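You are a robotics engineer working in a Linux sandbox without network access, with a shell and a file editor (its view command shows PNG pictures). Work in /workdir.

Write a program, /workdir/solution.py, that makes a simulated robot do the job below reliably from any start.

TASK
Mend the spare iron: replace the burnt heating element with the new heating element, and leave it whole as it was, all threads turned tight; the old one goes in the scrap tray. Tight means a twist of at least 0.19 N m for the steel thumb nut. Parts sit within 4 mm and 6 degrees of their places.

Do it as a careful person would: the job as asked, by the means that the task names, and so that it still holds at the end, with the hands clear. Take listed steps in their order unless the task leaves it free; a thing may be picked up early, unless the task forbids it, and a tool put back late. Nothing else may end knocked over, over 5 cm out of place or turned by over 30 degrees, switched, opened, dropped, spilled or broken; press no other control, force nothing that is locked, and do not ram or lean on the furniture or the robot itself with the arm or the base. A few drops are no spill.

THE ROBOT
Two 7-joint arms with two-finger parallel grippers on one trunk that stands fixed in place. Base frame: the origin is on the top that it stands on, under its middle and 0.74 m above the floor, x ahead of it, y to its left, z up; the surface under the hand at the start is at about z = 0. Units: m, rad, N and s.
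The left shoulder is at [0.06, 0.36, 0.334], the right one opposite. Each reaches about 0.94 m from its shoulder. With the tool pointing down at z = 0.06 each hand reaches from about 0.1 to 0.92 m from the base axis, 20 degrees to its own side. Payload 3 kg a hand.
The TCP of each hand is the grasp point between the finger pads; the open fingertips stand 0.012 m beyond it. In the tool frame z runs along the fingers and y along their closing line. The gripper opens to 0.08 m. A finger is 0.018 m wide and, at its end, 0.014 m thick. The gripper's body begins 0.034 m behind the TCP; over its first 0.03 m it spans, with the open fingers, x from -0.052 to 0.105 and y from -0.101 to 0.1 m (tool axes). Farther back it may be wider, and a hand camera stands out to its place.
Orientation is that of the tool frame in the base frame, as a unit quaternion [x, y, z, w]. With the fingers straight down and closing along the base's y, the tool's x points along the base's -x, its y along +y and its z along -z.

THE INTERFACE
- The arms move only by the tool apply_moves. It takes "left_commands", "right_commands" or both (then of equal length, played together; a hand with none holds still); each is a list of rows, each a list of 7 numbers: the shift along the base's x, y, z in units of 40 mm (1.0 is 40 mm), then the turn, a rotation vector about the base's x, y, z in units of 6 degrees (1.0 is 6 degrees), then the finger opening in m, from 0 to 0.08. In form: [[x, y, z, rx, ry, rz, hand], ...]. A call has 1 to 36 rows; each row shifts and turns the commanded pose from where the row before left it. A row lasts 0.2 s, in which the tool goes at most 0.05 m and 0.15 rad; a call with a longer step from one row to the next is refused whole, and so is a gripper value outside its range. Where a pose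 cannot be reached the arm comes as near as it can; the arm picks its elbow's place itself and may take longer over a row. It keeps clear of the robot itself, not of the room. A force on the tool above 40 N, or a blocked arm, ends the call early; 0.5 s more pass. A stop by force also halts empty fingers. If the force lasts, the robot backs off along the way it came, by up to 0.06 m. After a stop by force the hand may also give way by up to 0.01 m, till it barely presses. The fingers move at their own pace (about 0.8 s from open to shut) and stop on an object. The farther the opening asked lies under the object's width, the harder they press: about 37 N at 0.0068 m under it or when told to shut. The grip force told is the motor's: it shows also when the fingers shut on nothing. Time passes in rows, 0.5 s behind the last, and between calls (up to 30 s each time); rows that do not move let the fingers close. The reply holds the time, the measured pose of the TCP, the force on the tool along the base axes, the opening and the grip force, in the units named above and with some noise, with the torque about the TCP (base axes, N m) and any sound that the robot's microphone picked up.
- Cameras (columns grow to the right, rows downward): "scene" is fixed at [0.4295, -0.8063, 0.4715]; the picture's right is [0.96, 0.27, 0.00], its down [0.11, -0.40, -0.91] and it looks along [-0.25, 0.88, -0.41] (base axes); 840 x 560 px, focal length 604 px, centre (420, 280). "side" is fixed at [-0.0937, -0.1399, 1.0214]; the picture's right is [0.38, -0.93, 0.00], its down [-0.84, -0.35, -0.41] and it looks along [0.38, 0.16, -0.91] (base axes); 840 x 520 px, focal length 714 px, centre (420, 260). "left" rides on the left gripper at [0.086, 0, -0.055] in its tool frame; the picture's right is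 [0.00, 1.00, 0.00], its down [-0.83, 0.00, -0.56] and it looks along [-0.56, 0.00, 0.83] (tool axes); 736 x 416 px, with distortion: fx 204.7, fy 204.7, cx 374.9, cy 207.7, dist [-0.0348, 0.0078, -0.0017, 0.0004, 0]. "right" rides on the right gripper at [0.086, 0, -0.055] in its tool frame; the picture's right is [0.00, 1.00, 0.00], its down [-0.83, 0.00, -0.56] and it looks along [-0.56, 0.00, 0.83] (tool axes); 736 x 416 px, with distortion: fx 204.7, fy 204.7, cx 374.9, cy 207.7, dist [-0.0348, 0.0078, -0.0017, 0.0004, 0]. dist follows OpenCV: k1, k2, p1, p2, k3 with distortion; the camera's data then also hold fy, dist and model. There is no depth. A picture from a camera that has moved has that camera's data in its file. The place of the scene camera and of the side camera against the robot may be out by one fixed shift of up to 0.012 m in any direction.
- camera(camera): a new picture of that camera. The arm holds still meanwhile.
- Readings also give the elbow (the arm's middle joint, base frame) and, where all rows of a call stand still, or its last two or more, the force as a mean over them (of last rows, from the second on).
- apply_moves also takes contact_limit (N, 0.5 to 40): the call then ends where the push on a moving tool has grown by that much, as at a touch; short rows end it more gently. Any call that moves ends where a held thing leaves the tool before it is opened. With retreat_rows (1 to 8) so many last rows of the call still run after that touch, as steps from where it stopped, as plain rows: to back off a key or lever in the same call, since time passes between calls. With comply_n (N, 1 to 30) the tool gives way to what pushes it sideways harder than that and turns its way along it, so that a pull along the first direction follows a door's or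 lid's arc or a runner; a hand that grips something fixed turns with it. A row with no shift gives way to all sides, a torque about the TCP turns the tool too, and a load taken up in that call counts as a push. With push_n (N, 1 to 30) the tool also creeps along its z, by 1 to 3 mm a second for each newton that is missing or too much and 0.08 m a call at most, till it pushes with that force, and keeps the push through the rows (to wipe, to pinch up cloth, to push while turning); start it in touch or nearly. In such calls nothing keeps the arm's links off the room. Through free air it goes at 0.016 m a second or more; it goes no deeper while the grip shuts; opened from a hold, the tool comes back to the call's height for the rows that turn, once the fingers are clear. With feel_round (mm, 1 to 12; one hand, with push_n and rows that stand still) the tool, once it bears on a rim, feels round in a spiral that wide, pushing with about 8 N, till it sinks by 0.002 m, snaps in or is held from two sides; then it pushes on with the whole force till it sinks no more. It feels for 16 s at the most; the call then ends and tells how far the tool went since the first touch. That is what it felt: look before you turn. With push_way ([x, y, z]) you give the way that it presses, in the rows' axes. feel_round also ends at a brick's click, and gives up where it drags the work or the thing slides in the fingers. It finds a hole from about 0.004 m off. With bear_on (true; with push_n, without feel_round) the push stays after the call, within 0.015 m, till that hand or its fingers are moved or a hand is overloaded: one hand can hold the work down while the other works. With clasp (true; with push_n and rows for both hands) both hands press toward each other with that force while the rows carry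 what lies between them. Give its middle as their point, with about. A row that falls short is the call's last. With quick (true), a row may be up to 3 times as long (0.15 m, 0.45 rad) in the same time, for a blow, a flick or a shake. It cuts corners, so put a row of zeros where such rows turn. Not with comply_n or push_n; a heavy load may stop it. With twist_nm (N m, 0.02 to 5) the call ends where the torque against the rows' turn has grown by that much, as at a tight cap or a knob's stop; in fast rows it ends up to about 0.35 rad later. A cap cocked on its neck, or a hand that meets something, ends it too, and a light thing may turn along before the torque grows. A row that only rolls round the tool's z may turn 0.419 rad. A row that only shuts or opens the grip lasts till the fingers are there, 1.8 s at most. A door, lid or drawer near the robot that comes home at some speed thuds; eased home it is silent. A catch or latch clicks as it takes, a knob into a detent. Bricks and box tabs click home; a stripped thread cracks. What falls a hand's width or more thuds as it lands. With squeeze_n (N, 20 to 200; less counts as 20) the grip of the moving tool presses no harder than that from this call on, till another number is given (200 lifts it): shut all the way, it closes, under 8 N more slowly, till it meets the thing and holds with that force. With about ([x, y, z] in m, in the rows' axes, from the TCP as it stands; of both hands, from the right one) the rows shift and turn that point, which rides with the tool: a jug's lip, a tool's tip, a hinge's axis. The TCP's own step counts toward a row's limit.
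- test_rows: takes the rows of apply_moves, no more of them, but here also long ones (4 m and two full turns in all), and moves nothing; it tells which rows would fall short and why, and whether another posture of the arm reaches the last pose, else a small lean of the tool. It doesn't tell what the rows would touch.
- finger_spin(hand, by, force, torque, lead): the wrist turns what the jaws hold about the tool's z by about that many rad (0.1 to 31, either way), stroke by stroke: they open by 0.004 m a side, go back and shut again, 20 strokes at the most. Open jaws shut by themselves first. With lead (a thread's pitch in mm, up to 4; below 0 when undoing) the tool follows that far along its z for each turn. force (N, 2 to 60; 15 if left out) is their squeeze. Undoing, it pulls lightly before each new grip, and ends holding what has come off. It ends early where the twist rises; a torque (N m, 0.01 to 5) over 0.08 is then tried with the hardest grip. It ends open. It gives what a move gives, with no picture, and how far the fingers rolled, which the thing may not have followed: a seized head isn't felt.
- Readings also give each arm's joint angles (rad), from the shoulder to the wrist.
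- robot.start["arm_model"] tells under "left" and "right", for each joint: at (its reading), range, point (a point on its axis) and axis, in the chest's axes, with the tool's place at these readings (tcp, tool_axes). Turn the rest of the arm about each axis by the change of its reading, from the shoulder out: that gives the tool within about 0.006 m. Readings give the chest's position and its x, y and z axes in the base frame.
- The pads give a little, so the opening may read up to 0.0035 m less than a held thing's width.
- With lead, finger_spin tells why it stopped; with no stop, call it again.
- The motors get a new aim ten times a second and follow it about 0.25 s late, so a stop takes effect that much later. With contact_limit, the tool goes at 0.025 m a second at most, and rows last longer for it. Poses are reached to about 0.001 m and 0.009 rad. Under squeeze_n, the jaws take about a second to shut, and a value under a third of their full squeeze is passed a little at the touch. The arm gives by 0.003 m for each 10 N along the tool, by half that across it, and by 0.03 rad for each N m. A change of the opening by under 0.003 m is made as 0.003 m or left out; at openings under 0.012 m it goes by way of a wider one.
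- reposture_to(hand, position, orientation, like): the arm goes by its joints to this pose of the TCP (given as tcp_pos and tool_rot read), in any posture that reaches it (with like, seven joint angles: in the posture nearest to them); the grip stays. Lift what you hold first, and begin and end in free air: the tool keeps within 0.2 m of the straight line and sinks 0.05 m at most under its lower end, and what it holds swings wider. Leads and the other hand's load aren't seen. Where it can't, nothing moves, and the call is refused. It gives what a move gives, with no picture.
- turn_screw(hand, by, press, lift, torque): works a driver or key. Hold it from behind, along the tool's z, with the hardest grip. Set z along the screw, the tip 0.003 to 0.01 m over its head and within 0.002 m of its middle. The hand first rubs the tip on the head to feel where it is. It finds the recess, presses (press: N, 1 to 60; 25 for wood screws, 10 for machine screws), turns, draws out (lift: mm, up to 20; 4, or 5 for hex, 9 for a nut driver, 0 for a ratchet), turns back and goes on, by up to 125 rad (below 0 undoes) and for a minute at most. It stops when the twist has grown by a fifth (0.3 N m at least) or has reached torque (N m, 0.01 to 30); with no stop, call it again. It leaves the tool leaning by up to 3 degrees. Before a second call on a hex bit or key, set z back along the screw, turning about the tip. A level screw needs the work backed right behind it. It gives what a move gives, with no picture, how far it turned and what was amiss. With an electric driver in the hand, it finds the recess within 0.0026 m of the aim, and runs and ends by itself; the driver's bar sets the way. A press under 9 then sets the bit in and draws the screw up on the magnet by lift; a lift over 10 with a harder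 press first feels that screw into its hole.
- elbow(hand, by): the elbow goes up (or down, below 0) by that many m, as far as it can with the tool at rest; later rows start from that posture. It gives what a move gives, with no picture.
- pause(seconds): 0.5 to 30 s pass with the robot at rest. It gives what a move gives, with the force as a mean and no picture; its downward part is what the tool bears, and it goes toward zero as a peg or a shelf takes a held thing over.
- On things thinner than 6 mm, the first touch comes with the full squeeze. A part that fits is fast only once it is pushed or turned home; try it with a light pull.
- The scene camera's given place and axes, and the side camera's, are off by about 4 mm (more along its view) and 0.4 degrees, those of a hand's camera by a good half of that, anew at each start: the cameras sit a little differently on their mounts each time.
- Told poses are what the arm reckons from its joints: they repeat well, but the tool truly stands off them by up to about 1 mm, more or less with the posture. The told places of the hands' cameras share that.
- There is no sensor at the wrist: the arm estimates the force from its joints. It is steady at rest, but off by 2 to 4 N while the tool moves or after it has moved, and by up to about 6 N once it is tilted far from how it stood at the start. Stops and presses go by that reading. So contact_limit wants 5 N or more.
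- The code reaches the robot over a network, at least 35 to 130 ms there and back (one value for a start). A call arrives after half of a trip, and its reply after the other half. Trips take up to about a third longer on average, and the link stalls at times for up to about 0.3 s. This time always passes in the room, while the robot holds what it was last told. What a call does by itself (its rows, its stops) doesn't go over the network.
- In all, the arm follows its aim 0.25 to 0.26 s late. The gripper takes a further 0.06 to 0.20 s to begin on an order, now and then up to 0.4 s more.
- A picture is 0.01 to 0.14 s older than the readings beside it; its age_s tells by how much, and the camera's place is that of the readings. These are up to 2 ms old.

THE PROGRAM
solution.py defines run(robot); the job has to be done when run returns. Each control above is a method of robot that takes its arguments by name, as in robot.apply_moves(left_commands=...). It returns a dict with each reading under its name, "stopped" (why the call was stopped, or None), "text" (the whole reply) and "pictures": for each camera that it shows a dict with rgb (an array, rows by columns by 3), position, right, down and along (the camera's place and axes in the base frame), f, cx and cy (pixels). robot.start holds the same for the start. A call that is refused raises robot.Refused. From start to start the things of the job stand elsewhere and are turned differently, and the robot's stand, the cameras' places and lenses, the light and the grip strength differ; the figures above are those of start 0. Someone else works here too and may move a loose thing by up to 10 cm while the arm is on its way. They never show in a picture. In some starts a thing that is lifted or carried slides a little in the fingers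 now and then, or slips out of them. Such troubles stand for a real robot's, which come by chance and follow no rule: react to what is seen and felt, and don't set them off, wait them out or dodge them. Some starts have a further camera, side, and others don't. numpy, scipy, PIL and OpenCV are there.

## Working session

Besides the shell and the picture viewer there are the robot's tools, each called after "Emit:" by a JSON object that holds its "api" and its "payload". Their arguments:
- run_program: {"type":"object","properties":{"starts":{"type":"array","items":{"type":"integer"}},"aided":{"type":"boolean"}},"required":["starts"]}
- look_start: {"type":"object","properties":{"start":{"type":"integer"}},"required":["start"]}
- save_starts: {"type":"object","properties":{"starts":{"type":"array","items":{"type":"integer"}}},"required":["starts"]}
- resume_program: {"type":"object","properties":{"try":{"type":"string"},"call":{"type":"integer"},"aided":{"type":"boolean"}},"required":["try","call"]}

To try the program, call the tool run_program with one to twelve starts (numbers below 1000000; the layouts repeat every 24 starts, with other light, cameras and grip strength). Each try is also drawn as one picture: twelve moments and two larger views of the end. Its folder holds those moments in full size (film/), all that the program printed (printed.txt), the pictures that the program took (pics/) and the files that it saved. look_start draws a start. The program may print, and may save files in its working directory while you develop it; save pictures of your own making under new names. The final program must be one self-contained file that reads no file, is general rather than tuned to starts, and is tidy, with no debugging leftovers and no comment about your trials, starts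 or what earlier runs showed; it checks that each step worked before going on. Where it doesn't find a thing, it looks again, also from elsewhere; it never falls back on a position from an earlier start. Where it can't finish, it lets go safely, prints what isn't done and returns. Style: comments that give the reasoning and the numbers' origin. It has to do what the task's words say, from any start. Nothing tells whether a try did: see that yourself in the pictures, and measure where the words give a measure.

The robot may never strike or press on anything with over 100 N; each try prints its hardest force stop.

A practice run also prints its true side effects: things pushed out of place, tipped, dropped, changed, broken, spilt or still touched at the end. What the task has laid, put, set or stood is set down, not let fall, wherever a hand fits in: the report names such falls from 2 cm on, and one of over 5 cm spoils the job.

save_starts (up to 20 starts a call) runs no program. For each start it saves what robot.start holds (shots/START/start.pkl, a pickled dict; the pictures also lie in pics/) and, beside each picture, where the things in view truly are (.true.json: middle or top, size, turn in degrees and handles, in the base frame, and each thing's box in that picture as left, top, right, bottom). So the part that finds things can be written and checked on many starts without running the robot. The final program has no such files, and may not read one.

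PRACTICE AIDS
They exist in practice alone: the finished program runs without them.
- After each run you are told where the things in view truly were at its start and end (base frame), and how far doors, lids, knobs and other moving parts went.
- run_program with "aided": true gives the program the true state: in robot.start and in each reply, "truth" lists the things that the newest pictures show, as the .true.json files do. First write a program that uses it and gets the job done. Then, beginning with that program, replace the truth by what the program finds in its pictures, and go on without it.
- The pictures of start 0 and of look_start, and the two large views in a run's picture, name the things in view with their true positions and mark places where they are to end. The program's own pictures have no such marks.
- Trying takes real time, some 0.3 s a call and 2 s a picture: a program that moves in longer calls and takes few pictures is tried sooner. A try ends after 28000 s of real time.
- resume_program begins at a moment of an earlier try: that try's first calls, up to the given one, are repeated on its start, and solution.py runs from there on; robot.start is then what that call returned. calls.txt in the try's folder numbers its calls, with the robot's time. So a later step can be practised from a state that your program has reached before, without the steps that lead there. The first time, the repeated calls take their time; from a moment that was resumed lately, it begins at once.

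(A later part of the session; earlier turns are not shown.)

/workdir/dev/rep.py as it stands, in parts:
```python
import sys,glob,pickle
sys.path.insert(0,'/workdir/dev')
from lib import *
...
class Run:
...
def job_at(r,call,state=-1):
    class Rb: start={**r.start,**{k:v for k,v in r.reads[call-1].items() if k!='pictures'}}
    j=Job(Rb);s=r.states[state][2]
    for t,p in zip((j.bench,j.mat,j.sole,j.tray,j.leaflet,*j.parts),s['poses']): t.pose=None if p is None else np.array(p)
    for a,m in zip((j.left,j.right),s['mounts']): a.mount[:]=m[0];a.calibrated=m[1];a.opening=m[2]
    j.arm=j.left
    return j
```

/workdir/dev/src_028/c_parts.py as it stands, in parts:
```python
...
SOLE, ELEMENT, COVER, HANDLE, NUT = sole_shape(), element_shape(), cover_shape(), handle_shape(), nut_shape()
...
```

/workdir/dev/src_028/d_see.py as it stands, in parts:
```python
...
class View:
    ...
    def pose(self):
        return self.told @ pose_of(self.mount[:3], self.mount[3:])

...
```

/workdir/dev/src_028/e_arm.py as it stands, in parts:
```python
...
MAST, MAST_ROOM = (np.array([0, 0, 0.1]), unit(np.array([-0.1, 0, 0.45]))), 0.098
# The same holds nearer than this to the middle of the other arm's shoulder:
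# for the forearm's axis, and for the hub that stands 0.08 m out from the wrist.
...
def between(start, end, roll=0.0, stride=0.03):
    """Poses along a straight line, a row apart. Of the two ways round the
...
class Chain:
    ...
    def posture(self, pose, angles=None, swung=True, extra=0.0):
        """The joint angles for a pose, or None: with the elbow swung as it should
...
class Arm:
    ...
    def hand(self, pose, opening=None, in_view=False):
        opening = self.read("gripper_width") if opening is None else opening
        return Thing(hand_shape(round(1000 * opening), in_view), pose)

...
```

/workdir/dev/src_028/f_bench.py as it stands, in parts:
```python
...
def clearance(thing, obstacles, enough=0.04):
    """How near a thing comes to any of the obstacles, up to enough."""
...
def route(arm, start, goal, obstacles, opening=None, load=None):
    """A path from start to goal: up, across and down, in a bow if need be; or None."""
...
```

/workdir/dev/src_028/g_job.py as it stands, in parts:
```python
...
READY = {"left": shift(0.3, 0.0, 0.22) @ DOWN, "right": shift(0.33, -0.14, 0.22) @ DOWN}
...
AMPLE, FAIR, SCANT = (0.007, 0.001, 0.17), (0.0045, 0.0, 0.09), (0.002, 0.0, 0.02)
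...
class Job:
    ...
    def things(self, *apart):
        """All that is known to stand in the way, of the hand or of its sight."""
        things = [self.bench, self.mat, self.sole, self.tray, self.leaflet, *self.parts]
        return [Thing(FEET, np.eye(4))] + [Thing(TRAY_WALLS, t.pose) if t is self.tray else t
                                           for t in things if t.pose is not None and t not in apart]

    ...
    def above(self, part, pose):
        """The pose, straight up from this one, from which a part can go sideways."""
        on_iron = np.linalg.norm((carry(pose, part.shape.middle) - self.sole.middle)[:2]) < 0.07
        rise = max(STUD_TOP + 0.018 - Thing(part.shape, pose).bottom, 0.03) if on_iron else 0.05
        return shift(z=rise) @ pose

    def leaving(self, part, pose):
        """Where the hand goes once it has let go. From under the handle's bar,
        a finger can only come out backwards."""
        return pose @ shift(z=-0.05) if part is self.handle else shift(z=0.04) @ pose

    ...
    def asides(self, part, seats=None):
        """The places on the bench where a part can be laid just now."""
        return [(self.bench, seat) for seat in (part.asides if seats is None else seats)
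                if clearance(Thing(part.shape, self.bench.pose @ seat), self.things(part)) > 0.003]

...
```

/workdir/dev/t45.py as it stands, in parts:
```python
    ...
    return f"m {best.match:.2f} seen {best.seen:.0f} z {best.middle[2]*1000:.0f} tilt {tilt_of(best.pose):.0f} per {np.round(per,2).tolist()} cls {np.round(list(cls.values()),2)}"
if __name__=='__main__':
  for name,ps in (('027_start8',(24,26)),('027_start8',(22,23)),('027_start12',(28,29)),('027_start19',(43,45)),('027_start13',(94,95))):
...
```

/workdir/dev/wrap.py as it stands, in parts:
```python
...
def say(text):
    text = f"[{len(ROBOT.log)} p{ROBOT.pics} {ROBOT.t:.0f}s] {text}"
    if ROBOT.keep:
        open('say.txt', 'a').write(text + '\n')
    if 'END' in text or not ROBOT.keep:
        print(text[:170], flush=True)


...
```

Emit:
{"api": "run_program", "payload": {"starts": [4,8,10,12,7,13,19,5,11,18,23], "aided": true}}

```text
start 4: the program ran to its end; ended at 597 s after 174 calls; force stops 0; side effects: none; picture: runs/028_start4/film.png
truly, at the start (base frame, m): heating element middle [0.272, -0.273, 0.019], turned -160.0 degrees; iron cover middle [0.235, -0.047, 0.044], turned -90.0 degrees; iron handle middle [0.235, -0.041, 0.089], turned -90.0 degrees; steel thumb nut middle [0.235, 0.008, 0.134], turned -90.0 degrees; steel thumb nut middle [0.235, -0.09, 0.134], turned -90.0 degrees; scrap top [0.263, 0.222, 0.004], turned -85.0 degrees; spare iron leaflet middle [0.512, 0.009, 0.133], turned -85.0 degrees; scrap tray middle [0.263, 0.222, 0.015], turned -85.0 degrees; spare part board middle [0.304, -0.317, 0.004], turned -89.0 degrees; spare iron sole middle [0.235, -0.05, 0.074], turned -90.0 degrees; olive t-shirt middle [0.373, -0.546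, 0.049], its own corners (two of the hem, then the upper outer ends) [[0.39, -0.625, 0.006], [0.361, -0.53, 0.005], [0.481, -0.617, 0.017], [0.317, -0.61, 0.005]], the middle of its top edge [0.41, -0.463, 0.011], 11% lying open; repair mat middle [0.235, -0.05, 0.008], turned -90.0 degrees
truly, at the end (base frame, m): heating element middle [0.272, -0.273, 0.019], turned -160.0 degrees; iron cover middle [0.235, -0.046, 0.044], turned -90.0 degrees; iron handle middle [0.235, -0.041, 0.089], turned -90.0 degrees; steel thumb nut middle [0.457, 0.414, 0.009], turned 121.0 degrees; steel thumb nut middle [0.235, -0.09, 0.134], turned -90.0 degrees; scrap top [0.263, 0.222, 0.004], turned -85.0 degrees; olive t-shirt middle [0.373, -0.546, 0.049], its own corners (two of the hem, then the upper outer ends) [[0.39, -0.625, 0.006], [0.361, -0.53, 0.005], [0.481, -0.617, 0.017], [0.317, -0.61, 0.005]], the middle of its top edge [0.41, -0.463, 0.011], 11% lying open; tee tub middle [0.39, -0.545, 0.04], turned -90.0 degrees; pressing cloth middle [0.168, -0.563, 0.023], its own corners [[0.121, -0.641, 0.026], [0.22, -0.636, 0.01], [0.213, -0.489, 0.03], [0.079, -0.504, 0.029]], 31% lying open; cloth dish middle [0.17, -0.57, 0.013], turned -90.0 degrees; scrap tray middle [0.263, 0.222, 0.015], turned -85.0 degrees; spare part board middle [0.304, -0.317, 0.004], turned -89.0 degrees; spare iron leaflet middle [0.512, 0.009, 0.133], turned -85.0 degrees; door lever middle [0.672, 0.762, 0.281], turned to -0.0 degrees (shut 0.0, open 40.0)
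truly, parts that move: door lever turns from 0 (shut) to 40 (open) degrees: -0 at the start, -0 to -0 on the way, -0 at the end
The iron is not mended: the rear nut can't be set down as it sits in the fingers.
[174 p36 597s] END cpu 46 real 1034

start 8: the program ran to its end; ended at 1690 s after 546 calls; force stops 0; side effects: none; picture: runs/028_start8/film.png
truly, at the start (base frame, m): heating element middle [0.234, -0.344, 0.019], turned -151.0 degrees; iron cover middle [0.235, -0.097, 0.044], turned -90.0 degrees; iron handle middle [0.235, -0.091, 0.089], turned -90.0 degrees; steel thumb nut middle [0.235, -0.042, 0.134], turned -90.0 degrees; steel thumb nut middle [0.235, -0.14, 0.134], turned -90.0 degrees; scrap top [0.268, 0.196, 0.004], turned -79.0 degrees; spare iron leaflet middle [0.5, -0.114, 0.133], turned -90.0 degrees; spare iron sole middle [0.235, -0.1, 0.074], turned -90.0 degrees; repair mat middle [0.235, -0.1, 0.008], turned -90.0 degrees; olive t-shirt middle [0.373, -0.596, 0.049], its own corners (two of the hem, then the upper outer ends) [[0.39, -0.675, 0.006], [0.361, -0.58, 0.005], [0.481, -0.667, 0.017], [0.317, -0.66, 0.005]], the middle of its top edge [0.41, -0.513, 0.011], 11% lying open; scrap tray middle [0.268, 0.196, 0.015], turned -79.0 degrees; tee tub middle [0.39, -0.595, 0.04], turned -90.0 degrees; spare part board middle [0.297, -0.358, 0.004], turned -79.0 degrees
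truly, at the end (base frame, m): heating element middle [0.234, -0.344, 0.019], turned -151.0 degrees; iron cover middle [0.235, -0.097, 0.044], turned -90.0 degrees; iron handle middle [0.235, -0.091, 0.089], turned -90.0 degrees; steel thumb nut middle [0.479, 0.312, 0.012], turned -2.0 degrees; steel thumb nut middle [0.235, -0.14, 0.134], turned -90.0 degrees; scrap top [0.268, 0.196, 0.004], turned -79.0 degrees; olive t-shirt middle [0.373, -0.596, 0.049], its own corners (two of the hem, then the upper outer ends) [[0.39, -0.675, 0.006], [0.361, -0.58, 0.005], [0.481, -0.667, 0.017], [0.317, -0.66, 0.005]], the middle of its top edge [0.41, -0.513, 0.011], 11% lying open; tee tub middle [0.39, -0.595, 0.04], turned -90.0 degrees; pressing cloth middle [0.168, -0.613, 0.023], its own corners [[0.121, -0.691, 0.026], [0.22, -0.686, 0.01], [0.213, -0.539, 0.03], [0.079, -0.554, 0.029]], 31% lying open; scrap tray middle [0.268, 0.196, 0.015], turned -79.0 degrees; cloth dish middle [0.17, -0.62, 0.013], turned -90.0 degrees; spare part board middle [0.297, -0.358, 0.004], turned -79.0 degrees; spare iron leaflet middle [0.5, -0.114, 0.133], turned -90.0 degrees
truly, parts that move: door lever turns from 0 (shut) to 40 (open) degrees: -0 at the start, -0 to -0 on the way, -0 at the end; door turns from 0 (shut) to 100 (open) degrees: 0 at the start, 0 to 0 on the way, 0 at the end
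The iron is not mended: the rear nut can't be set down as it sits in the fingers.
[546 p164 1690s] END cpu 367 real 2553

start 10: the program ran to its end; ended at 3085 s after 1062 calls; force stops 0; side effects: none; picture: runs/028_start10/film.png
truly, at the start (base frame, m): heating element middle [0.378, -0.287, 0.016], turned -86.0 degrees; iron cover middle [0.235, -0.097, 0.044], turned -90.0 degrees; iron handle middle [0.235, -0.091, 0.089], turned -90.0 degrees; steel thumb nut middle [0.235, -0.042, 0.134], turned -90.0 degrees; steel thumb nut middle [0.235, -0.14, 0.134], turned -90.0 degrees; scrap top [0.316, 0.186, 0.004], turned -105.0 degrees; spare iron leaflet middle [0.535, -0.1, 0.133], turned -90.0 degrees; scrap tray middle [0.316, 0.186, 0.015], turned -105.0 degrees; spare iron sole middle [0.235, -0.1, 0.074], turned -90.0 degrees; repair mat middle [0.235, -0.1, 0.008], turned -90.0 degrees; spare part board middle [0.315, -0.36, 0.004], turned -90.0 degrees; olive t-shirt middle [0.373, -0.596, 0.049], its own corners (two of the hem, then the upper outer ends) [[0.39, -0.675, 0.006], [0.361, -0.58, 0.005], [0.481, -0.667, 0.017], [0.317, -0.66, 0.005]], the middle of its top edge [0.41, -0.513, 0.011], 11% lying open; tee tub middle [0.39, -0.595, 0.04], turned -90.0 degrees
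truly, at the end (base frame, m): heating element middle [0.235, -0.088, 0.029], turned -90.0 degrees; iron cover middle [0.235, -0.097, 0.044], turned -91.0 degrees; iron handle middle [0.234, -0.09, 0.089], turned -90.0 degrees; steel thumb nut middle [0.234, -0.041, 0.134], turned -105.0 degrees; steel thumb nut middle [0.234, -0.139, 0.134], turned -124.0 degrees; burnt heating element middle [0.311, 0.173, 0.015], turned -105.0 degrees; scrap top [0.315, 0.186, 0.004], turned -105.0 degrees; olive t-shirt middle [0.373, -0.596, 0.049], its own corners (two of the hem, then the upper outer ends) [[0.39, -0.675, 0.006], [0.361, -0.58, 0.005], [0.481, -0.667, 0.017], [0.317, -0.66, 0.005]], the middle of its top edge [0.41, -0.513, 0.011], 11% lying open; tee tub middle [0.39, -0.595, 0.04], turned -90.0 degrees; pressing cloth middle [0.168, -0.613, 0.023], its own corners [[0.121, -0.691, 0.026], [0.22, -0.686, 0.01], [0.213, -0.539, 0.03], [0.079, -0.554, 0.029]], 31% lying open; cloth dish middle [0.17, -0.62, 0.013], turned -90.0 degrees; spare part board middle [0.315, -0.36, 0.004], turned -90.0 degrees
[1062 p285 3085s] END cpu 426 real 5034

start 12: the program ran to its end; ended at 1589 s after 529 calls; force stops 0; side effects: none; picture: runs/028_start12/film.png
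truly, at the start (base frame, m): heating element middle [0.278, -0.325, 0.019], turned -56.0 degrees; iron cover middle [0.235, -0.047, 0.044], turned -90.0 degrees; iron handle middle [0.235, -0.041, 0.089], turned -90.0 degrees; steel thumb nut middle [0.235, 0.008, 0.134], turned -90.0 degrees; steel thumb nut middle [0.235, -0.09, 0.134], turned -90.0 degrees; scrap top [0.325, 0.269, 0.004], turned -101.0 degrees; spare iron leaflet middle [0.502, -0.138, 0.133], turned -87.0 degrees; spare part board middle [0.303, -0.308, 0.004], turned -97.0 degrees; scrap tray middle [0.325, 0.269, 0.015], turned -101.0 degrees; spare iron sole middle [0.235, -0.05, 0.074], turned -90.0 degrees; olive t-shirt middle [0.373, -0.546, 0.049], its own corners (two of the hem, then the upper outer ends) [[0.39, -0.625, 0.006], [0.361, -0.53, 0.005], [0.481, -0.617, 0.017], [0.317, -0.61, 0.005]], the middle of its top edge [0.41, -0.463, 0.011], 11% lying open
truly, at the end (base frame, m): heating element middle [0.278, -0.325, 0.019], turned -56.0 degrees; iron cover middle [0.235, -0.047, 0.044], turned -90.0 degrees; iron handle middle [0.235, -0.041, 0.089], turned -90.0 degrees; steel thumb nut middle [0.565, 0.234, 0.009], turned 118.0 degrees; steel thumb nut middle [0.235, -0.09, 0.134], turned -90.0 degrees; olive t-shirt middle [0.373, -0.546, 0.049], its own corners (two of the hem, then the upper outer ends) [[0.39, -0.625, 0.006], [0.361, -0.53, 0.005], [0.481, -0.617, 0.017], [0.317, -0.61, 0.005]], the middle of its top edge [0.41, -0.463, 0.011], 11% lying open; tee tub middle [0.39, -0.545, 0.04], turned -90.0 degrees; scrap tray middle [0.325, 0.269, 0.015], turned -101.0 degrees; pressing cloth middle [0.168, -0.563, 0.023], its own corners [[0.121, -0.641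, 0.026], [0.22, -0.636, 0.01], [0.213, -0.489, 0.03], [0.079, -0.504, 0.029]], 31% lying open; cloth dish middle [0.17, -0.57, 0.013], turned -90.0 degrees; spare iron leaflet middle [0.502, -0.138, 0.133], turned -87.0 degrees; spare iron sole middle [0.235, -0.05, 0.074], turned -90.0 degrees; spare part board middle [0.303, -0.308, 0.004], turned -97.0 degrees; repair mat middle [0.235, -0.05, 0.008], turned -90.0 degrees
truly, parts that move: door lever turns from 0 (shut) to 40 (open) degrees: -0 at the start, -0 to -0 on the way, -0 at the end
The iron is not mended: the rear nut can be taken by neither hand as it seems to lie, after too many mishaps.
[529 p162 1589s] END cpu 413 real 2438

start 7: the program ran to its end; ended at 2410 s after 751 calls; force stops 0; side effects: none; picture: runs/028_start7/film.png
truly, at the start (base frame, m): heating element middle [0.226, -0.447, 0.019], turned -175.0 degrees; iron cover middle [0.235, -0.147, 0.044], turned -90.0 degrees; iron handle middle [0.235, -0.141, 0.089], turned -90.0 degrees; steel thumb nut middle [0.235, -0.092, 0.134], turned -90.0 degrees; steel thumb nut middle [0.235, -0.19, 0.134], turned -90.0 degrees; scrap top [0.347, 0.156, 0.004], turned -91.0 degrees; spare part board middle [0.253, -0.412, 0.004], turned -83.0 degrees; olive t-shirt middle [0.373, -0.646, 0.049], its own corners (two of the hem, then the upper outer ends) [[0.39, -0.725, 0.006], [0.361, -0.63, 0.005], [0.481, -0.717, 0.017], [0.317, -0.71, 0.005]], the middle of its top edge [0.41, -0.563, 0.011], 11% lying open; spare iron leaflet middle [0.505, -0.214, 0.133], turned -87.0 degrees; tee tub middle [0.39, -0.645, 0.04], turned -90.0 degrees; pressing cloth middle [0.168, -0.663, 0.023], its own corners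 [[0.121, -0.741, 0.026], [0.22, -0.736, 0.01], [0.213, -0.589, 0.03], [0.079, -0.604, 0.029]], 31% lying open; scrap tray middle [0.347, 0.156, 0.015], turned -91.0 degrees; spare iron sole middle [0.235, -0.15, 0.074], turned -90.0 degrees; cloth dish middle [0.17, -0.67, 0.013], turned -90.0 degrees; repair mat middle [0.235, -0.15, 0.008], turned -90.0 degrees
truly, at the end (base frame, m): heating element middle [0.235, -0.136, 0.029], turned -90.0 degrees; iron cover middle [0.235, -0.146, 0.044], turned -90.0 degrees; iron handle middle [0.234, -0.14, 0.089], turned -90.0 degrees; steel thumb nut middle [0.235, -0.091, 0.134], turned 17.0 degrees; steel thumb nut middle [0.235, -0.189, 0.134], turned -64.0 degrees; burnt heating element middle [0.347, 0.143, 0.015], turned -91.0 degrees; scrap top [0.347, 0.156, 0.004], turned -91.0 degrees; olive t-shirt middle [0.373, -0.646, 0.049], its own corners (two of the hem, then the upper outer ends) [[0.39, -0.725, 0.006], [0.361, -0.63, 0.005], [0.481, -0.717, 0.017], [0.317, -0.71, 0.005]], the middle of its top edge [0.41, -0.563, 0.011], 11% lying open; tee tub middle [0.39, -0.645, 0.04], turned -90.0 degrees; pressing cloth middle [0.168, -0.663, 0.023], its own corners [[0.121, -0.741, 0.026], [0.22, -0.736, 0.01], [0.213, -0.589, 0.03], [0.079, -0.604, 0.029]], 31% lying open; cloth dish middle [0.17, -0.67, 0.013], turned -90.0 degrees; spare part board middle [0.253, -0.412, 0.004], turned -83.0 degrees; door lever middle [0.672, 0.662, 0.281], turned to -0.0 degrees (shut 0.0, open 40.0)
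truly, parts that move: door lever turns from 0 (shut) to 40 (open) degrees: -0 at the start, -0 to -0 on the way, -0 at the end
[751 p174 2410s] END cpu 130 real 4409

start 13: the program ran to its end; ended at 1994 s after 643 calls; force stops 0; side effects: none; picture: runs/028_start13/film.png
truly, at the start (base frame, m): heating element middle [0.246, -0.296, 0.019], turned -99.0 degrees; iron cover middle [0.235, -0.047, 0.044], turned -90.0 degrees; iron handle middle [0.235, -0.041, 0.089], turned -90.0 degrees; steel thumb nut middle [0.235, 0.008, 0.134], turned -90.0 degrees; steel thumb nut middle [0.235, -0.09, 0.134], turned -90.0 degrees; scrap top [0.267, 0.233, 0.004], turned -105.0 degrees; spare iron leaflet middle [0.515, -0.05, 0.133], turned -94.0 degrees; spare part board middle [0.296, -0.311, 0.004], turned -94.0 degrees; spare iron sole middle [0.235, -0.05, 0.074], turned -90.0 degrees; repair mat middle [0.235, -0.05, 0.008], turned -90.0 degrees; scrap tray middle [0.267, 0.233, 0.015], turned -105.0 degrees; olive t-shirt middle [0.373, -0.546, 0.049], its own corners (two of the hem, then the upper outer ends) [[0.39, -0.625, 0.006], [0.361, -0.53, 0.005], [0.481, -0.617, 0.017], [0.317, -0.61, 0.005]], the middle of its top edge [0.41, -0.463, 0.011], 11% lying open; tee tub middle [0.39, -0.545, 0.04], turned -90.0 degrees
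truly, at the end (base frame, m): heating element middle [0.234, -0.037, 0.029], turned -90.0 degrees; iron cover middle [0.234, -0.045, 0.044], turned -89.0 degrees; iron handle middle [0.234, -0.04, 0.089], turned -90.0 degrees; steel thumb nut middle [0.234, 0.009, 0.134], turned 52.0 degrees; steel thumb nut middle [0.234, -0.089, 0.134], turned -2.0 degrees; burnt heating element middle [0.263, 0.221, 0.015], turned -105.0 degrees; scrap top [0.267, 0.233, 0.004], turned -105.0 degrees; olive t-shirt middle [0.373, -0.546, 0.049], its own corners (two of the hem, then the upper outer ends) [[0.39, -0.625, 0.006], [0.361, -0.53, 0.005], [0.481, -0.617, 0.017], [0.317, -0.61, 0.005]], the middle of its top edge [0.41, -0.463, 0.011], 11% lying open; tee tub middle [0.39, -0.545, 0.04], turned -90.0 degrees; pressing cloth middle [0.168, -0.563, 0.023], its own corners [[0.121, -0.641, 0.026], [0.22, -0.636, 0.01], [0.213, -0.489, 0.03], [0.079, -0.504, 0.029]], 31% lying open; cloth dish middle [0.17, -0.57, 0.013], turned -90.0 degrees; spare part board middle [0.296, -0.311, 0.004], turned -94.0 degrees; door lever middle [0.672, 0.762, 0.281], turned to -0.0 degrees (shut 0.0, open 40.0)
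truly, parts that move: door lever turns from 0 (shut) to 40 (open) degrees: -0 at the start, -0 to -0 on the way, -0 at the end
[643 p155 1994s] END cpu 138 real 3647

start 19: the program ran to its end; ended at 2042 s after 680 calls; force stops 0; side effects: none; picture: runs/028_start19/film.png
truly, at the start (base frame, m): heating element middle [0.335, -0.264, 0.019], turned 172.0 degrees; iron cover middle [0.235, -0.047, 0.044], turned -90.0 degrees; iron handle middle [0.235, -0.041, 0.089], turned -90.0 degrees; steel thumb nut middle [0.235, 0.008, 0.134], turned -90.0 degrees; steel thumb nut middle [0.235, -0.09, 0.134], turned -90.0 degrees; scrap top [0.274, 0.255, 0.004], turned -88.0 degrees; spare iron leaflet middle [0.535, -0.05, 0.133], turned -90.0 degrees; spare part board middle [0.317, -0.311, 0.004], turned -87.0 degrees; scrap tray middle [0.274, 0.255, 0.015], turned -88.0 degrees; olive t-shirt middle [0.373, -0.546, 0.049], its own corners (two of the hem, then the upper outer ends) [[0.39, -0.625, 0.006], [0.361, -0.53, 0.005], [0.481, -0.617, 0.017], [0.317, -0.61, 0.005]], the middle of its top edge [0.41, -0.463, 0.011], 11% lying open
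truly, at the end (base frame, m): heating element middle [0.234, -0.033, 0.029], turned -90.0 degrees; iron cover middle [0.235, -0.043, 0.044], turned -91.0 degrees; iron handle middle [0.235, -0.037, 0.089], turned -90.0 degrees; steel thumb nut middle [0.235, 0.012, 0.134], turned 146.0 degrees; steel thumb nut middle [0.234, -0.086, 0.134], turned 5.0 degrees; burnt heating element middle [0.275, 0.27, 0.015], turned -84.0 degrees; scrap top [0.273, 0.283, 0.004], turned -84.0 degrees; olive t-shirt middle [0.373, -0.546, 0.049], its own corners (two of the hem, then the upper outer ends) [[0.39, -0.625, 0.006], [0.361, -0.53, 0.005], [0.481, -0.617, 0.017], [0.317, -0.61, 0.005]], the middle of its top edge [0.41, -0.463, 0.011], 11% lying open; tee tub middle [0.39, -0.545, 0.04], turned -90.0 degrees; pressing cloth middle [0.168, -0.563, 0.023], its own corners [[0.121, -0.641, 0.026], [0.22, -0.636, 0.01], [0.213, -0.489, 0.03], [0.079, -0.504, 0.029]], 31% lying open; cloth dish middle [0.17, -0.57, 0.013], turned -90.0 degrees; spare part board middle [0.316, -0.311, 0.004], turned -87.0 degrees; door lever middle [0.672, 0.762, 0.281], turned to -0.0 degrees (shut 0.0, open 40.0); scrap tray middle [0.273, 0.283, 0.015], turned -84.0 degrees
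truly, parts that move: door lever turns from 0 (shut) to 40 (open) degrees: -0 at the start, -0 to -0 on the way, -0 at the end
[680 p163 2042s] END cpu 130 real 3724

start 5: the program ran to its end; ended at 949 s after 235 calls; force stops 0; side effects: none; picture: runs/028_start5/film.png
truly, at the start (base frame, m): heating element middle [0.352, -0.385, 0.019], turned -88.0 degrees; iron cover middle [0.335, -0.097, 0.044], turned -90.0 degrees; iron handle middle [0.335, -0.091, 0.089], turned -90.0 degrees; steel thumb nut middle [0.335, -0.042, 0.134], turned -90.0 degrees; steel thumb nut middle [0.335, -0.14, 0.134], turned -90.0 degrees; scrap top [0.396, 0.179, 0.004], turned -84.0 degrees; spare iron leaflet middle [0.597, -0.071, 0.133], turned -89.0 degrees; scrap tray middle [0.396, 0.179, 0.015], turned -84.0 degrees; spare part board middle [0.398, -0.357, 0.004], turned -79.0 degrees; olive t-shirt middle [0.472, -0.596, 0.049], its own corners (two of the hem, then the upper outer ends) [[0.49, -0.675, 0.006], [0.461, -0.58, 0.005], [0.581, -0.667, 0.017], [0.416, -0.66, 0.005]], the middle of its top edge [0.51, -0.513, 0.011], 11% lying open; spare iron sole middle [0.335, -0.1, 0.074], turned -90.0 degrees; tee tub middle [0.49, -0.595, 0.04], turned -90.0 degrees; repair mat middle [0.335, -0.1, 0.008], turned -90.0 degrees
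truly, at the end (base frame, m): heating element middle [0.352, -0.385, 0.019], turned -88.0 degrees; iron cover middle [0.334, -0.096, 0.044], turned -90.0 degrees; iron handle middle [0.334, -0.09, 0.089], turned -90.0 degrees; steel thumb nut middle [0.547, 0.367, 0.009], turned -129.0 degrees; steel thumb nut middle [0.69, 0.25, 0.012], turned -156.0 degrees; scrap top [0.396, 0.179, 0.004], turned -84.0 degrees; olive t-shirt middle [0.472, -0.596, 0.049], its own corners (two of the hem, then the upper outer ends) [[0.49, -0.675, 0.006], [0.461, -0.58, 0.005], [0.581, -0.667, 0.017], [0.416, -0.66, 0.005]], the middle of its top edge [0.51, -0.513, 0.011], 11% lying open; pressing cloth middle [0.267, -0.613, 0.023], its own corners [[0.22, -0.691, 0.026], [0.32, -0.686, 0.01], [0.313, -0.539, 0.03], [0.179, -0.554, 0.029]], 31% lying open; tee tub middle [0.49, -0.595, 0.04], turned -90.0 degrees; cloth dish middle [0.27, -0.62, 0.013], turned -90.0 degrees; spare part board middle [0.398, -0.357, 0.004], turned -79.0 degrees; scrap tray middle [0.396, 0.179, 0.015], turned -84.0 degrees; door lever middle [0.772, 0.711, 0.281], turned to -0.0 degrees (shut 0.0, open 40.0); spare iron leaflet middle [0.597, -0.071, 0.133], turned -89.0 degrees
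truly, parts that move: door lever turns from 0 (shut) to 40 (open) degrees: -0 at the start, -0 to -0 on the way, -0 at the end
The iron is not mended: the left hand has no clear way to [0.672 0.265 0.103].
[235 p61 949s] END cpu 146 real 1692

start 11: the program ran to its end; ended at 2199 s after 622 calls; force stops 0; side effects: none; picture: runs/028_start11/film.png
truly, at the start (base frame, m): heating element middle [0.281, -0.391, 0.019], turned -164.0 degrees; iron cover middle [0.235, -0.097, 0.044], turned -90.0 degrees; iron handle middle [0.235, -0.091, 0.089], turned -90.0 degrees; steel thumb nut middle [0.235, -0.042, 0.134], turned -90.0 degrees; steel thumb nut middle [0.235, -0.14, 0.134], turned -90.0 degrees; scrap top [0.304, 0.215, 0.004], turned -89.0 degrees; spare iron leaflet middle [0.505, -0.101, 0.133], turned -91.0 degrees; olive t-shirt middle [0.373, -0.596, 0.049], its own corners (two of the hem, then the upper outer ends) [[0.39, -0.675, 0.006], [0.361, -0.58, 0.005], [0.481, -0.667, 0.017], [0.317, -0.66, 0.005]], the middle of its top edge [0.41, -0.513, 0.011], 11% lying open; tee tub middle [0.39, -0.595, 0.04], turned -90.0 degrees; spare part board middle [0.286, -0.354, 0.004], turned -88.0 degrees; spare iron sole middle [0.235, -0.1, 0.074], turned -90.0 degrees; repair mat middle [0.235, -0.1, 0.008], turned -90.0 degrees; scrap tray middle [0.304, 0.215, 0.015], turned -89.0 degrees
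truly, at the end (base frame, m): heating element middle [0.234, -0.087, 0.029], turned -90.0 degrees; iron cover middle [0.234, -0.097, 0.044], turned -91.0 degrees; iron handle middle [0.233, -0.091, 0.089], turned -91.0 degrees; steel thumb nut middle [0.234, -0.042, 0.134], turned -170.0 degrees; steel thumb nut middle [0.233, -0.14, 0.134], turned -124.0 degrees; burnt heating element middle [0.304, 0.202, 0.015], turned -89.0 degrees; scrap top [0.304, 0.215, 0.004], turned -89.0 degrees; olive t-shirt middle [0.373, -0.596, 0.049], its own corners (two of the hem, then the upper outer ends) [[0.39, -0.675, 0.006], [0.361, -0.58, 0.005], [0.481, -0.667, 0.017], [0.317, -0.66, 0.005]], the middle of its top edge [0.41, -0.513, 0.011], 11% lying open; tee tub middle [0.39, -0.595, 0.04], turned -90.0 degrees; pressing cloth middle [0.168, -0.613, 0.023], its own corners [[0.121, -0.691, 0.026], [0.22, -0.686, 0.01], [0.213, -0.539, 0.03], [0.079, -0.554, 0.029]], 31% lying open; cloth dish middle [0.17, -0.62, 0.013], turned -90.0 degrees; spare part board middle [0.286, -0.354, 0.004], turned -88.0 degrees
[622 p149 2199s] END cpu 101 real 3993

start 18: the program ran to its end; ended at 2073 s after 630 calls; force stops 0; side effects: none; picture: runs/028_start18/film.png
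truly, at the start (base frame, m): heating element middle [0.382, -0.284, 0.017], turned -180.0 degrees; iron cover middle [0.335, 0.003, 0.044], turned -90.0 degrees; iron handle middle [0.335, 0.009, 0.089], turned -90.0 degrees; steel thumb nut middle [0.335, 0.058, 0.134], turned -90.0 degrees; steel thumb nut middle [0.335, -0.04, 0.134], turned -90.0 degrees; scrap top [0.387, 0.322, 0.004], turned -95.0 degrees; spare iron leaflet middle [0.594, 0.073, 0.133], turned -90.0 degrees; scrap tray middle [0.387, 0.322, 0.015], turned -95.0 degrees; spare part board middle [0.476, -0.26, 0.004], turned -94.0 degrees; spare iron sole middle [0.335, 0.0, 0.074], turned -90.0 degrees; repair mat middle [0.335, 0.0, 0.008], turned -90.0 degrees; olive t-shirt middle [0.472, -0.496, 0.049], its own corners (two of the hem, then the upper outer ends) [[0.49, -0.575, 0.006], [0.461, -0.48, 0.005], [0.581, -0.567, 0.017], [0.416, -0.56, 0.005]], the middle of its top edge [0.51, -0.413, 0.011], 11% lying open
truly, at the end (base frame, m): heating element middle [0.333, 0.014, 0.029], turned -90.0 degrees; iron cover middle [0.333, 0.004, 0.044], turned -90.0 degrees; iron handle middle [0.334, 0.01, 0.089], turned -90.0 degrees; steel thumb nut middle [0.334, 0.06, 0.134], turned -36.0 degrees; steel thumb nut middle [0.333, -0.038, 0.134], turned 20.0 degrees; burnt heating element middle [0.387, 0.309, 0.015], turned -94.0 degrees; scrap top [0.387, 0.322, 0.004], turned -95.0 degrees; olive t-shirt middle [0.472, -0.496, 0.049], its own corners (two of the hem, then the upper outer ends) [[0.49, -0.575, 0.006], [0.461, -0.48, 0.005], [0.581, -0.567, 0.017], [0.416, -0.56, 0.005]], the middle of its top edge [0.51, -0.413, 0.011], 11% lying open; pressing cloth middle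 [0.268, -0.513, 0.023], its own corners [[0.221, -0.591, 0.026], [0.32, -0.586, 0.01], [0.313, -0.438, 0.03], [0.179, -0.454, 0.029]], 31% lying open; tee tub middle [0.49, -0.495, 0.04], turned -90.0 degrees; cloth dish middle [0.27, -0.52, 0.013], turned -90.0 degrees; scrap tray middle [0.387, 0.322, 0.015], turned -95.0 degrees; spare part board middle [0.476, -0.26, 0.004], turned -94.0 degrees
[630 p153 2073s] END cpu 108 real 3775

start 23: the program ran to its end; ended at 1917 s after 623 calls; force stops 0; side effects: none; picture: runs/028_start23/film.png
truly, at the start (base frame, m): heating element middle [0.273, -0.323, 0.019], turned -165.0 degrees; iron cover middle [0.285, -0.097, 0.044], turned -90.0 degrees; iron handle middle [0.285, -0.091, 0.089], turned -90.0 degrees; steel thumb nut middle [0.285, -0.042, 0.134], turned -90.0 degrees; steel thumb nut middle [0.285, -0.14, 0.134], turned -90.0 degrees; scrap top [0.342, 0.197, 0.004], turned -101.0 degrees; spare iron leaflet middle [0.558, -0.096, 0.133], turned -93.0 degrees; scrap tray middle [0.342, 0.197, 0.015], turned -101.0 degrees; spare iron sole middle [0.285, -0.1, 0.074], turned -90.0 degrees; olive t-shirt middle [0.423, -0.596, 0.049], its own corners (two of the hem, then the upper outer ends) [[0.44, -0.675, 0.006], [0.411, -0.58, 0.005], [0.531, -0.667, 0.017], [0.367, -0.66, 0.005]], the middle of its top edge [0.46, -0.513, 0.011], 11% lying open; spare part board middle [0.327, -0.367, 0.004], turned -97.0 degrees; repair mat middle [0.285, -0.1, 0.008], turned -90.0 degrees; tee tub middle [0.44, -0.595, 0.04], turned -90.0 degrees
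truly, at the end (base frame, m): heating element middle [0.283, -0.088, 0.029], turned -91.0 degrees; iron cover middle [0.283, -0.098, 0.044], turned -91.0 degrees; iron handle middle [0.283, -0.092, 0.089], turned -91.0 degrees; steel thumb nut middle [0.284, -0.043, 0.134], turned -41.0 degrees; steel thumb nut middle [0.283, -0.141, 0.134], turned 134.0 degrees; burnt heating element middle [0.34, 0.184, 0.015], turned -101.0 degrees; scrap top [0.342, 0.197, 0.004], turned -101.0 degrees; olive t-shirt middle [0.423, -0.596, 0.049], its own corners (two of the hem, then the upper outer ends) [[0.44, -0.675, 0.006], [0.411, -0.58, 0.005], [0.531, -0.667, 0.017], [0.367, -0.66, 0.005]], the middle of its top edge [0.46, -0.513, 0.011], 11% lying open; tee tub middle [0.44, -0.595, 0.04], turned -90.0 degrees; pressing cloth middle [0.218, -0.613, 0.023], its own corners [[0.171, -0.691, 0.026], [0.27, -0.686, 0.01], [0.263, -0.538, 0.03], [0.129, -0.554, 0.029]], 31% lying open; cloth dish middle [0.22, -0.62, 0.013], turned -90.0 degrees; spare part board middle [0.327, -0.367, 0.004], turned -97.0 degrees
truly, parts that move: door lever turns from 0 (shut) to 40 (open) degrees: -0 at the start, -0 to -0 on the way, -0 at the end
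[623 p150 1917s] END cpu 131 real 3387
```

```bash
cd /workdir; for d in runs/028_*; do mkdir -p dev/data/$(basename $d); cp -r $d/pics dev/data/$(basename $d)/; done
c(){ grep -h -E "$2" runs/028_start$1/say.txt | sed -E 's/ p[0-9]+ [0-9]+s//; s/, / /g; s/ +/ /g; s/(rear|front) nut//; s/ yaw -?[0-9.]+//' | cut -c1-135; }; for s in 5 4; do echo "-- $s"; c $s 'DROPPED|!!|speck|rejected|found part|plan|set_down' | tail -n +3 | head -34; done
```

```text
-- 5
[100] set_down  -> True over home 0.3 tilt 0
[103] plan  cpu 0.1 left grip [0]
[169] !! put: Astray the  is not in the fingers
[173] speck at [691.9 251.9 7.3] tilt 0.0 ERR [1.9 1.9 -4.7] Ttilt 90
[177] found part  0:0.53 58:0.51 90:0.77 180:0.59 at [690.1 250.0 12.8] tilt 90.0 ERR [0.1 0.0 0.8] Ttilt 90
[177] !! plan: Astray the  can be taken by neither hand as it seems to lie
[180] speck at [690.9 250.3 7.3] tilt 0.0 ERR [0.9 0.3 -4.7] Ttilt 90
[186] found part  0:0.54 58:0.52 90:0.78 180:0.52 at [690.0 250.0 12.8] tilt 90.0 ERR [0.0 -0.0 0.8] Ttilt 90
[186] !! plan: Astray the  can be taken by neither hand as it seems to lie
[189] speck at [688.2 251.8 7.3] tilt 0.0 ERR [-1.8 1.8 -4.7] Ttilt 90
[193] found part  0:0.57 58:0.56 90:0.76 180:0.49 at [689.9 250.0 12.8] tilt 90.0 ERR [-0.1 -0.0 0.8] Ttilt 90
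[193] !! plan: Astray the  can be taken by neither hand as it seems to lie
[196] speck at [690.1 252.2 7.3] tilt 0.0 ERR [0.1 2.2 -4.7] Ttilt 90
[200] found part  0:0.52 58:0.52 90:0.65 180:0.50 at [689.6 249.9 12.8] tilt 90.0 ERR [-0.4 -0.1 0.8] Ttilt 90
[200] !! plan: Astray the  can be taken by neither hand as it seems to lie
[203] speck at [688.0 250.5 7.3] tilt 0.0 ERR [-2.0 0.5 -4.7] Ttilt 90
[209] found part  0:0.53 58:0.47 90:0.70 180:0.47 at [689.9 250.0 12.8] tilt 90.0 ERR [-0.1 -0.0 0.8] Ttilt 90
[209] !! plan: Astray the  can be taken by neither hand as it seems to lie
[212] speck at [688.3 252.0 7.3] tilt 0.0 ERR [-1.7 2.0 -4.7] Ttilt 90
[216] found part  0:0.53 58:0.53 90:0.69 180:0.50 at [690.0 250.1 12.8] tilt 90.0 ERR [0.0 0.1 0.8] Ttilt 90
[216] !! plan: Astray the  can be taken by neither hand as it seems to lie
[219] speck at [689.3 251.9 7.3] tilt 0.0 ERR [-0.7 1.9 -4.7] Ttilt 90
[223] found part  0:0.50 58:0.46 90:0.72 180:0.47 at [689.8 250.1 12.8] tilt 90.0 ERR [-0.2 0.1 0.8] Ttilt 90
[223] !! plan: Astray the  can be taken by neither hand as it seems to lie
[226] speck at [688.4 252.5 7.3] tilt 0.0 ERR [-1.6 2.5 -4.7] Ttilt 90
[226] found part  0:0.55 58:0.65 90:0.59 180:0.57 at [680.3 257.1 30.3] tilt 58.0 ERR [-9.7 7.1 18.3] Ttilt 90
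[226] !! plan: Astray the  can be taken by neither hand as it seems to lie
[229] speck at [689.8 250.5 7.3] tilt 0.0 ERR [-0.2 0.5 -4.7] Ttilt 90
[229] found part  0:0.57 58:0.62 90:0.66 180:0.58 at [690.0 250.7 12.8] tilt 90.0 ERR [0.0 0.7 0.8] Ttilt 90
[229] !! plan: Astray the  can be taken by neither hand as it seems to lie
[232] speck at [688.2 250.5 7.3] tilt 0.0 ERR [-1.8 0.5 -4.7] Ttilt 90
[232] found part  0:0.56 58:0.65 90:0.64 180:0.62 at [676.7 261.7 46.3] tilt 58.0 ERR [-13.3 11.7 34.3] Ttilt 90
[232] plan  cpu 1.2 left grip [36]
[233] !! bring: Trouble the left hand has no clear way to [0.672 0.265 0.103]
-- 4
[148] DROPPED  lean 42 from [0.431 0.421 0.037]
[148] !! bring: Astray the  is not in the fingers
[151] speck at [404.3 445.3 7.3] tilt 0.0 ERR [7.3 0.3 -4.7] Ttilt 90
[158] found part  0:0.52 58:0.50 90:0.58 180:0.48 at [394.0 442.4 11.3] tilt 86.0 ERR [-3.0 -2.6 -0.7] Ttilt 90
[158] plan  cpu 0.8 left grip [39]
[170] !! put: Trouble the  can't be set down as it sits in the fingers
[170] !! put: Trouble the  can't be set down as it sits in the fingers
```

```bash
cd /workdir; cat > dev/c.sh <<'E'
# dev/c.sh RUN PATTERN : compact filtered log
grep -h -E "$2" /workdir/runs/$1/say.txt | sed -E 's/ p[0-9]+ [0-9]+s//; s/, / /g; s/ +/ /g; s/(rear|front) nut//; s/ yaw -?[0-9.]+//; s/ ERR/ E/; s/found part/fp/; s/ cpu [0-9.]+//; s/([0-9])\.[0-9]([] ])/\1\2/g; s/0\.([0-9][0-9])/.\1/g' | cut -c1-${W:-125}
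E
for s in 8 12; do echo "-- $s"; sh dev/c.sh 028_start$s 'DROPPED|!!|rejected|found part|plan|set_down|SLID' | tail -n +3 | awk '{k=$0; sub(/^\[[0-9]+\] /,"",k); if(!(k in s)||k!~/!!/)print; s[k]=1}' | head -38; done
```

```text
-- 8
[115] DROPPED  lean 41 from [.48 .325 .046]
[115] !! bring: Astray the  is not in the fingers
[125] fp  0:.61 58:.41 90:.42 180:.71 at [431 334 8] tilt 180.0
[125] plan  left grip [89]
[139] weigh  SLID m .61 c .61 s 315 w .0248 slid [-1 -0 1] [0 -5 -0] at [430 335 56] tilt 174 E [-0 0 -1] Ttilt 180
[143] weigh  SLID m .82 c .82 s 313 w .0248 slid [-0 -0 0] [0 -2 5] at [477 321 62] tilt 100 E [-0 0 0] Ttilt 103
[146] set_down  -> True over home 1 tilt 98
[154] rejected 0:.45 58:.40 90:.37 180:.38
[162] rejected 0:.46 58:.42 90:.45 180:.43
[201] fp  0:.49 58:.51 90:.60 180:.47 at [477 321 12] tilt 84 E [0 0 0] Ttilt 90
[201] plan  left grip [38]
[216] weigh  SLID m .66 c .66 s 254 w .0248 slid [0 -0 -0] [-0 10 -0] at [478 317 61] tilt 74 E [1 -3 -0] Ttilt 90
[220] weigh  SLID m .78 c .78 s 238 w .0248 slid [-2 0 3] [-0 7 -1] at [478 318 55] tilt 14 E [0 1 -1] Ttilt 28
[223] set_down  -> True over home -0 tilt 12
[234] fp  0:.68 58:.47 90:.40 180:.47 at [478 314 9] tilt 0 E [0 1 0]
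[234] plan  left grip [0]
[247] DROPPED  lean -27 from [.481 .257 .069]
[254] fp  0:.50 58:.47 90:.72 180:.46 at [512 245 12] tilt 90 E [0 0 0] Ttilt 90
[254] !! plan: Astray the  can be taken by neither hand as it seems to lie
[261] fp  0:.47 58:.40 90:.70 180:.47 at [512 245 12] tilt 92 E [0 0 0] Ttilt 90
[268] fp  0:.52 58:.46 90:.68 180:.49 at [512 245 12] tilt 90 E [0 0 0] Ttilt 90
[275] fp  0:.50 58:.46 90:.64 180:.43 at [512 245 12] tilt 90 E [0 0 0] Ttilt 90
[282] fp  0:.47 58:.49 90:.64 180:.46 at [512 245 12] tilt 90 E [0 0 0] Ttilt 90
[289] fp  0:.52 58:.44 90:.63 180:.46 at [512 245 12] tilt 90 E [0 0 0] Ttilt 90
[296] fp  0:.50 58:.47 90:.68 180:.49 at [512 245 12] tilt 90 E [0 0 0] Ttilt 90
[303] fp  0:.44 58:.43 90:.69 180:.47 at [512 245 12] tilt 92 E [0 0 0] Ttilt 90
[312] fp  0:.50 58:.47 90:.67 180:.47 at [512 245 12] tilt 90 E [0 0 0] Ttilt 90
[320] fp  0:.45 58:.44 90:.65 180:.48 at [512 245 12] tilt 90 E [0 0 0] Ttilt 90
[327] fp  0:.46 58:.47 90:.68 180:.49 at [512 245 12] tilt 90 E [0 0 0] Ttilt 90
[334] fp  0:.48 58:.47 90:.65 180:.47 at [512 245 12] tilt 90 E [0 0 0] Ttilt 90
[342] rejected 0:.48 58:.46 90:.47 180:.48
[346] fp  0:.49 58:.45 90:.66 180:.45 at [512 245 12] tilt 89 E [0 0 0] Ttilt 90
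[346] plan  right grip [38]
[376] set_down  -> True over home -0 tilt 66
[383] fp  0:.80 58:.50 90:.50 180:.50 at [479 274 8] tilt 0 E [-0 -0 -0]
[392] rejected 0:.16 58:.19 90:.18 180:.16
[399] fp  0:.68 58:.43 90:.37 180:.45 at [408 260 8] tilt 0 E [-0 -0 -0]
[399] plan  left grip [0]
-- 12
[152] DROPPED  lean -33 from [.522 .336 .062]
[152] !! bring: Astray the  is not in the fingers
[163] fp  0:.64 58:.51 90:.56 180:.82 at [575 218 8] tilt 180.0
[163] plan  left grip [89]
[178] weigh  SLID m .71 c .71 s 295 w .024 slid [-1 0 1] [-0 -4 -0] at [574 219 55] tilt 174 E [-1 1 -2] Ttilt 180
[182] weigh  SLID m .84 c .84 s 303 w .0238 slid [-0 -0 0] [0 0 2] at [520 342 62] tilt 103 E [-0 -0 0] Ttilt 103
[185] set_down  -> True over home 1 tilt 98
[194] rejected 0:.49 58:.38 90:.31 180:.37
[202] fp  0:.48 58:.49 90:.49 180:.52 at [527 340 12] tilt 180 E [1 -2 0] Ttilt 90
[202] plan  left grip [89]
[214] weigh  SLID m .48 c .48/.48 s 382 w .0258 slid [-7 0 0] [-0 21 3] at [524 341 58] tilt 158 E [-1 -1 -3] Ttilt 90
[219] set_down  -> True over home 3 tilt 180
[228] fp  0:.58 58:.50 90:.53 180:.50 at [521 281 8] tilt 0 E [2 -0 -3] Ttilt 90
[228] plan  left grip [0]
[237] weigh  SLID m .59 c .59/.59 s 319 w .0255 slid [3 0 -2] [-0 -10 -8] at [519 280 60] tilt 10 E [1 -1 -1] Ttilt 90
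[240] DROPPED  lean -26 from [.523 .28 .054]
[247] fp  0:.44 58:.43 90:.63 180:.44 at [584 383 12] tilt 90 E [-0 -0 0] Ttilt 90
[247] !! plan: Astray the  can be taken by neither hand as it seems to lie
[254] fp  0:.52 58:.49 90:.61 180:.45 at [590 385 12] tilt 91 E [5 1 -0] Ttilt 90
[254] plan  left grip [38]
[269] set_down  -> True over home 0 tilt 58
[276] fp  0:.66 58:.59 90:.49 180:.83 at [513 272 9] tilt 178 E [-0 0 0] Ttilt 180
[276] plan  left grip [89]
[288] weigh  SLID m .62 c .62 s 302 w .024 slid [-0 0 0] [-0 -8 -3] at [510 273 57] tilt 170 E [-1 1 -0] Ttilt 180
[292] weigh  SLID m .83 c .83 s 299 w .024 slid [-1 -0 0] [0 0 -2] at [521 340 61] tilt 106 E [0 -1 0] Ttilt 107
[295] set_down  -> True over home 1 tilt 98
[304] fp  0:.50 58:.22 90:.31 180:.45 at [519 343 6] tilt 0 E [1 -1 -5] Ttilt 90
[311] fp  0:.53 58:.47 90:.50 180:.49 at [516 339 6] tilt 1 E [-1 -4 -5] Ttilt 90
[311] plan  left grip [5]
[321] weigh  SLID m .57 c .57/.56 s 324 w .0256 slid [1 0 -4] [-0 -13 -7] at [517 342 61] tilt 11 E [0 -1 -1] Ttilt 89
[326] DROPPED  lean -39 from [.525 .28 .061]
[333] fp  0:.74 58:.51 90:.53 180:.49 at [545 297 8] tilt 0 E [1 -0 -0]
[333] plan  left grip [0]
[345] DROPPED  lean -26 from [.525 .28 .044]
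[352] fp  0:.81 58:.57 90:.55 180:.52 at [565 234 8] tilt 0 E [0 0 -0]
[359] fp  0:.75 58:.58 90:.52 180:.55 at [565 234 8] tilt 0 E [0 0 -0]
[366] fp  0:.82 58:.57 90:.51 180:.53 at [565 234 8] tilt 0 E [0 0 -0]
[373] fp  0:.75 58:.57 90:.53 180:.54 at [565 234 8] tilt 0 E [0 0 -0]
```

```bash
cd /workdir; cat > dev/t46.py <<'E'
import sys,time
sys.path.insert(0,'/workdir/dev')
from rep import *
np.set_printoptions(precision=3,suppress=True,linewidth=200)
def job(name,call,which='bring'):
    r=Run(name);k=[i for i,s in enumerate(r.states) if s[2]['call']<=call and s[0]==which][-1]
    j=job_at(r,r.states[k][2]['call'],k)
    for p,a in zip(j.parts,r.states[k][2]['asides']):
        if p.shape is not ELEMENT:p.asides=[np.array(x) for x in a]
    return r,j,[p for p in j.parts if p.name==r.states[k][1]][0]
def why(j,arm,part,pose,grip,ease):
    room,floor,spare=ease;low=pose@grip.pose
    if arm.hand(low,grip.opening).bottom<floor:return 'floor'
    high=j.above(part,pose)@grip.pose
    for nm,step in (('low',low),('high',high),('leave',j.leaving(part,low))):
        a=arm.chain.posture(step)
        if a is None:return 'noik'
        rm=arm.chain.room(a)-np.repeat([spare,.004],(7,4))
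        if rm.min()<0:return ['q1','q2','q3','q4','q5','q6','q7','shelf','mast','shoulder','tall'][rm.argmin()]
    for step in [low]+between(low,high,stride=.02):
        for t in j.things(part):
            if clearance(arm.hand(step,grip.opening),[t],room)<room:return getattr(t,'name','room')
    if pose is part.pose and not route(arm,READY[arm.side],high,j.things(),grip.opening):return 'route'
    return 'OK'
if __name__=='__main__':
  import collections
  for name,call in (('028_start12',352),('028_start8',254),('028_start12',247),('028_start5',177)):
    r,j,part=job(name,call)
    print(name,part.middle,'axis',part.pose[:3,2],'bench',j.bench.pose[:3,3],'aside',(j.bench.pose@part.asides[0])[:3,3])
    for arm in (j.left,j.right):
        w=[why(j,arm,part,part.pose,g,SCANT) for g in part.grips+part.makeshifts]
        print('  ',arm.side,dict(collections.Counter(w)),[(i,round((part.grips+part.makeshifts)[i].slant)) for i,x in enumerate(w) if x=='OK'])
E
OMP_NUM_THREADS=1 python3 dev/t46.py
```

```text
028_start12 [0.565 0.234 0.008] axis [ 0. -0.  1.] bench [ 0.237 -0.049  0.   ] aside [ 0.312  0.116 -0.126]
   left {'tall': 20, 'q7': 2, 'floor': 112} []
   right {'tall': 19, 'q7': 3, 'floor': 112} []
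028_start8 [0.513 0.245 0.013] axis [-0.949 -0.316 -0.   ] bench [ 0.238 -0.1    0.   ] aside [ 0.493  0.365 -0.126]
   left {'floor': 112, 'q5': 1, 'q6': 4, 'tall': 16, 'q7': 1} []
   right {'floor': 112, 'q6': 5, 'tall': 15, 'q7': 1, 'noik': 1} []
028_start12 [0.585 0.383 0.013] axis [ 0.936  0.352 -0.   ] bench [ 0.237 -0.049  0.   ] aside [ 0.312  0.116 -0.126]
   left {'floor': 112, 'tall': 20, 'q7': 1, 'route': 1} []
   right {'floor': 112, 'noik': 22} []
028_start5 [0.69  0.25  0.013] axis [ 0.386 -0.923  0.   ] bench [ 0.336 -0.098  0.   ] aside [ 0.516  0.322 -0.126]
   left {'floor': 112, 'tall': 20, 'q7': 1, 'room': 1} []
   right {'floor': 112, 'noik': 22} []
```

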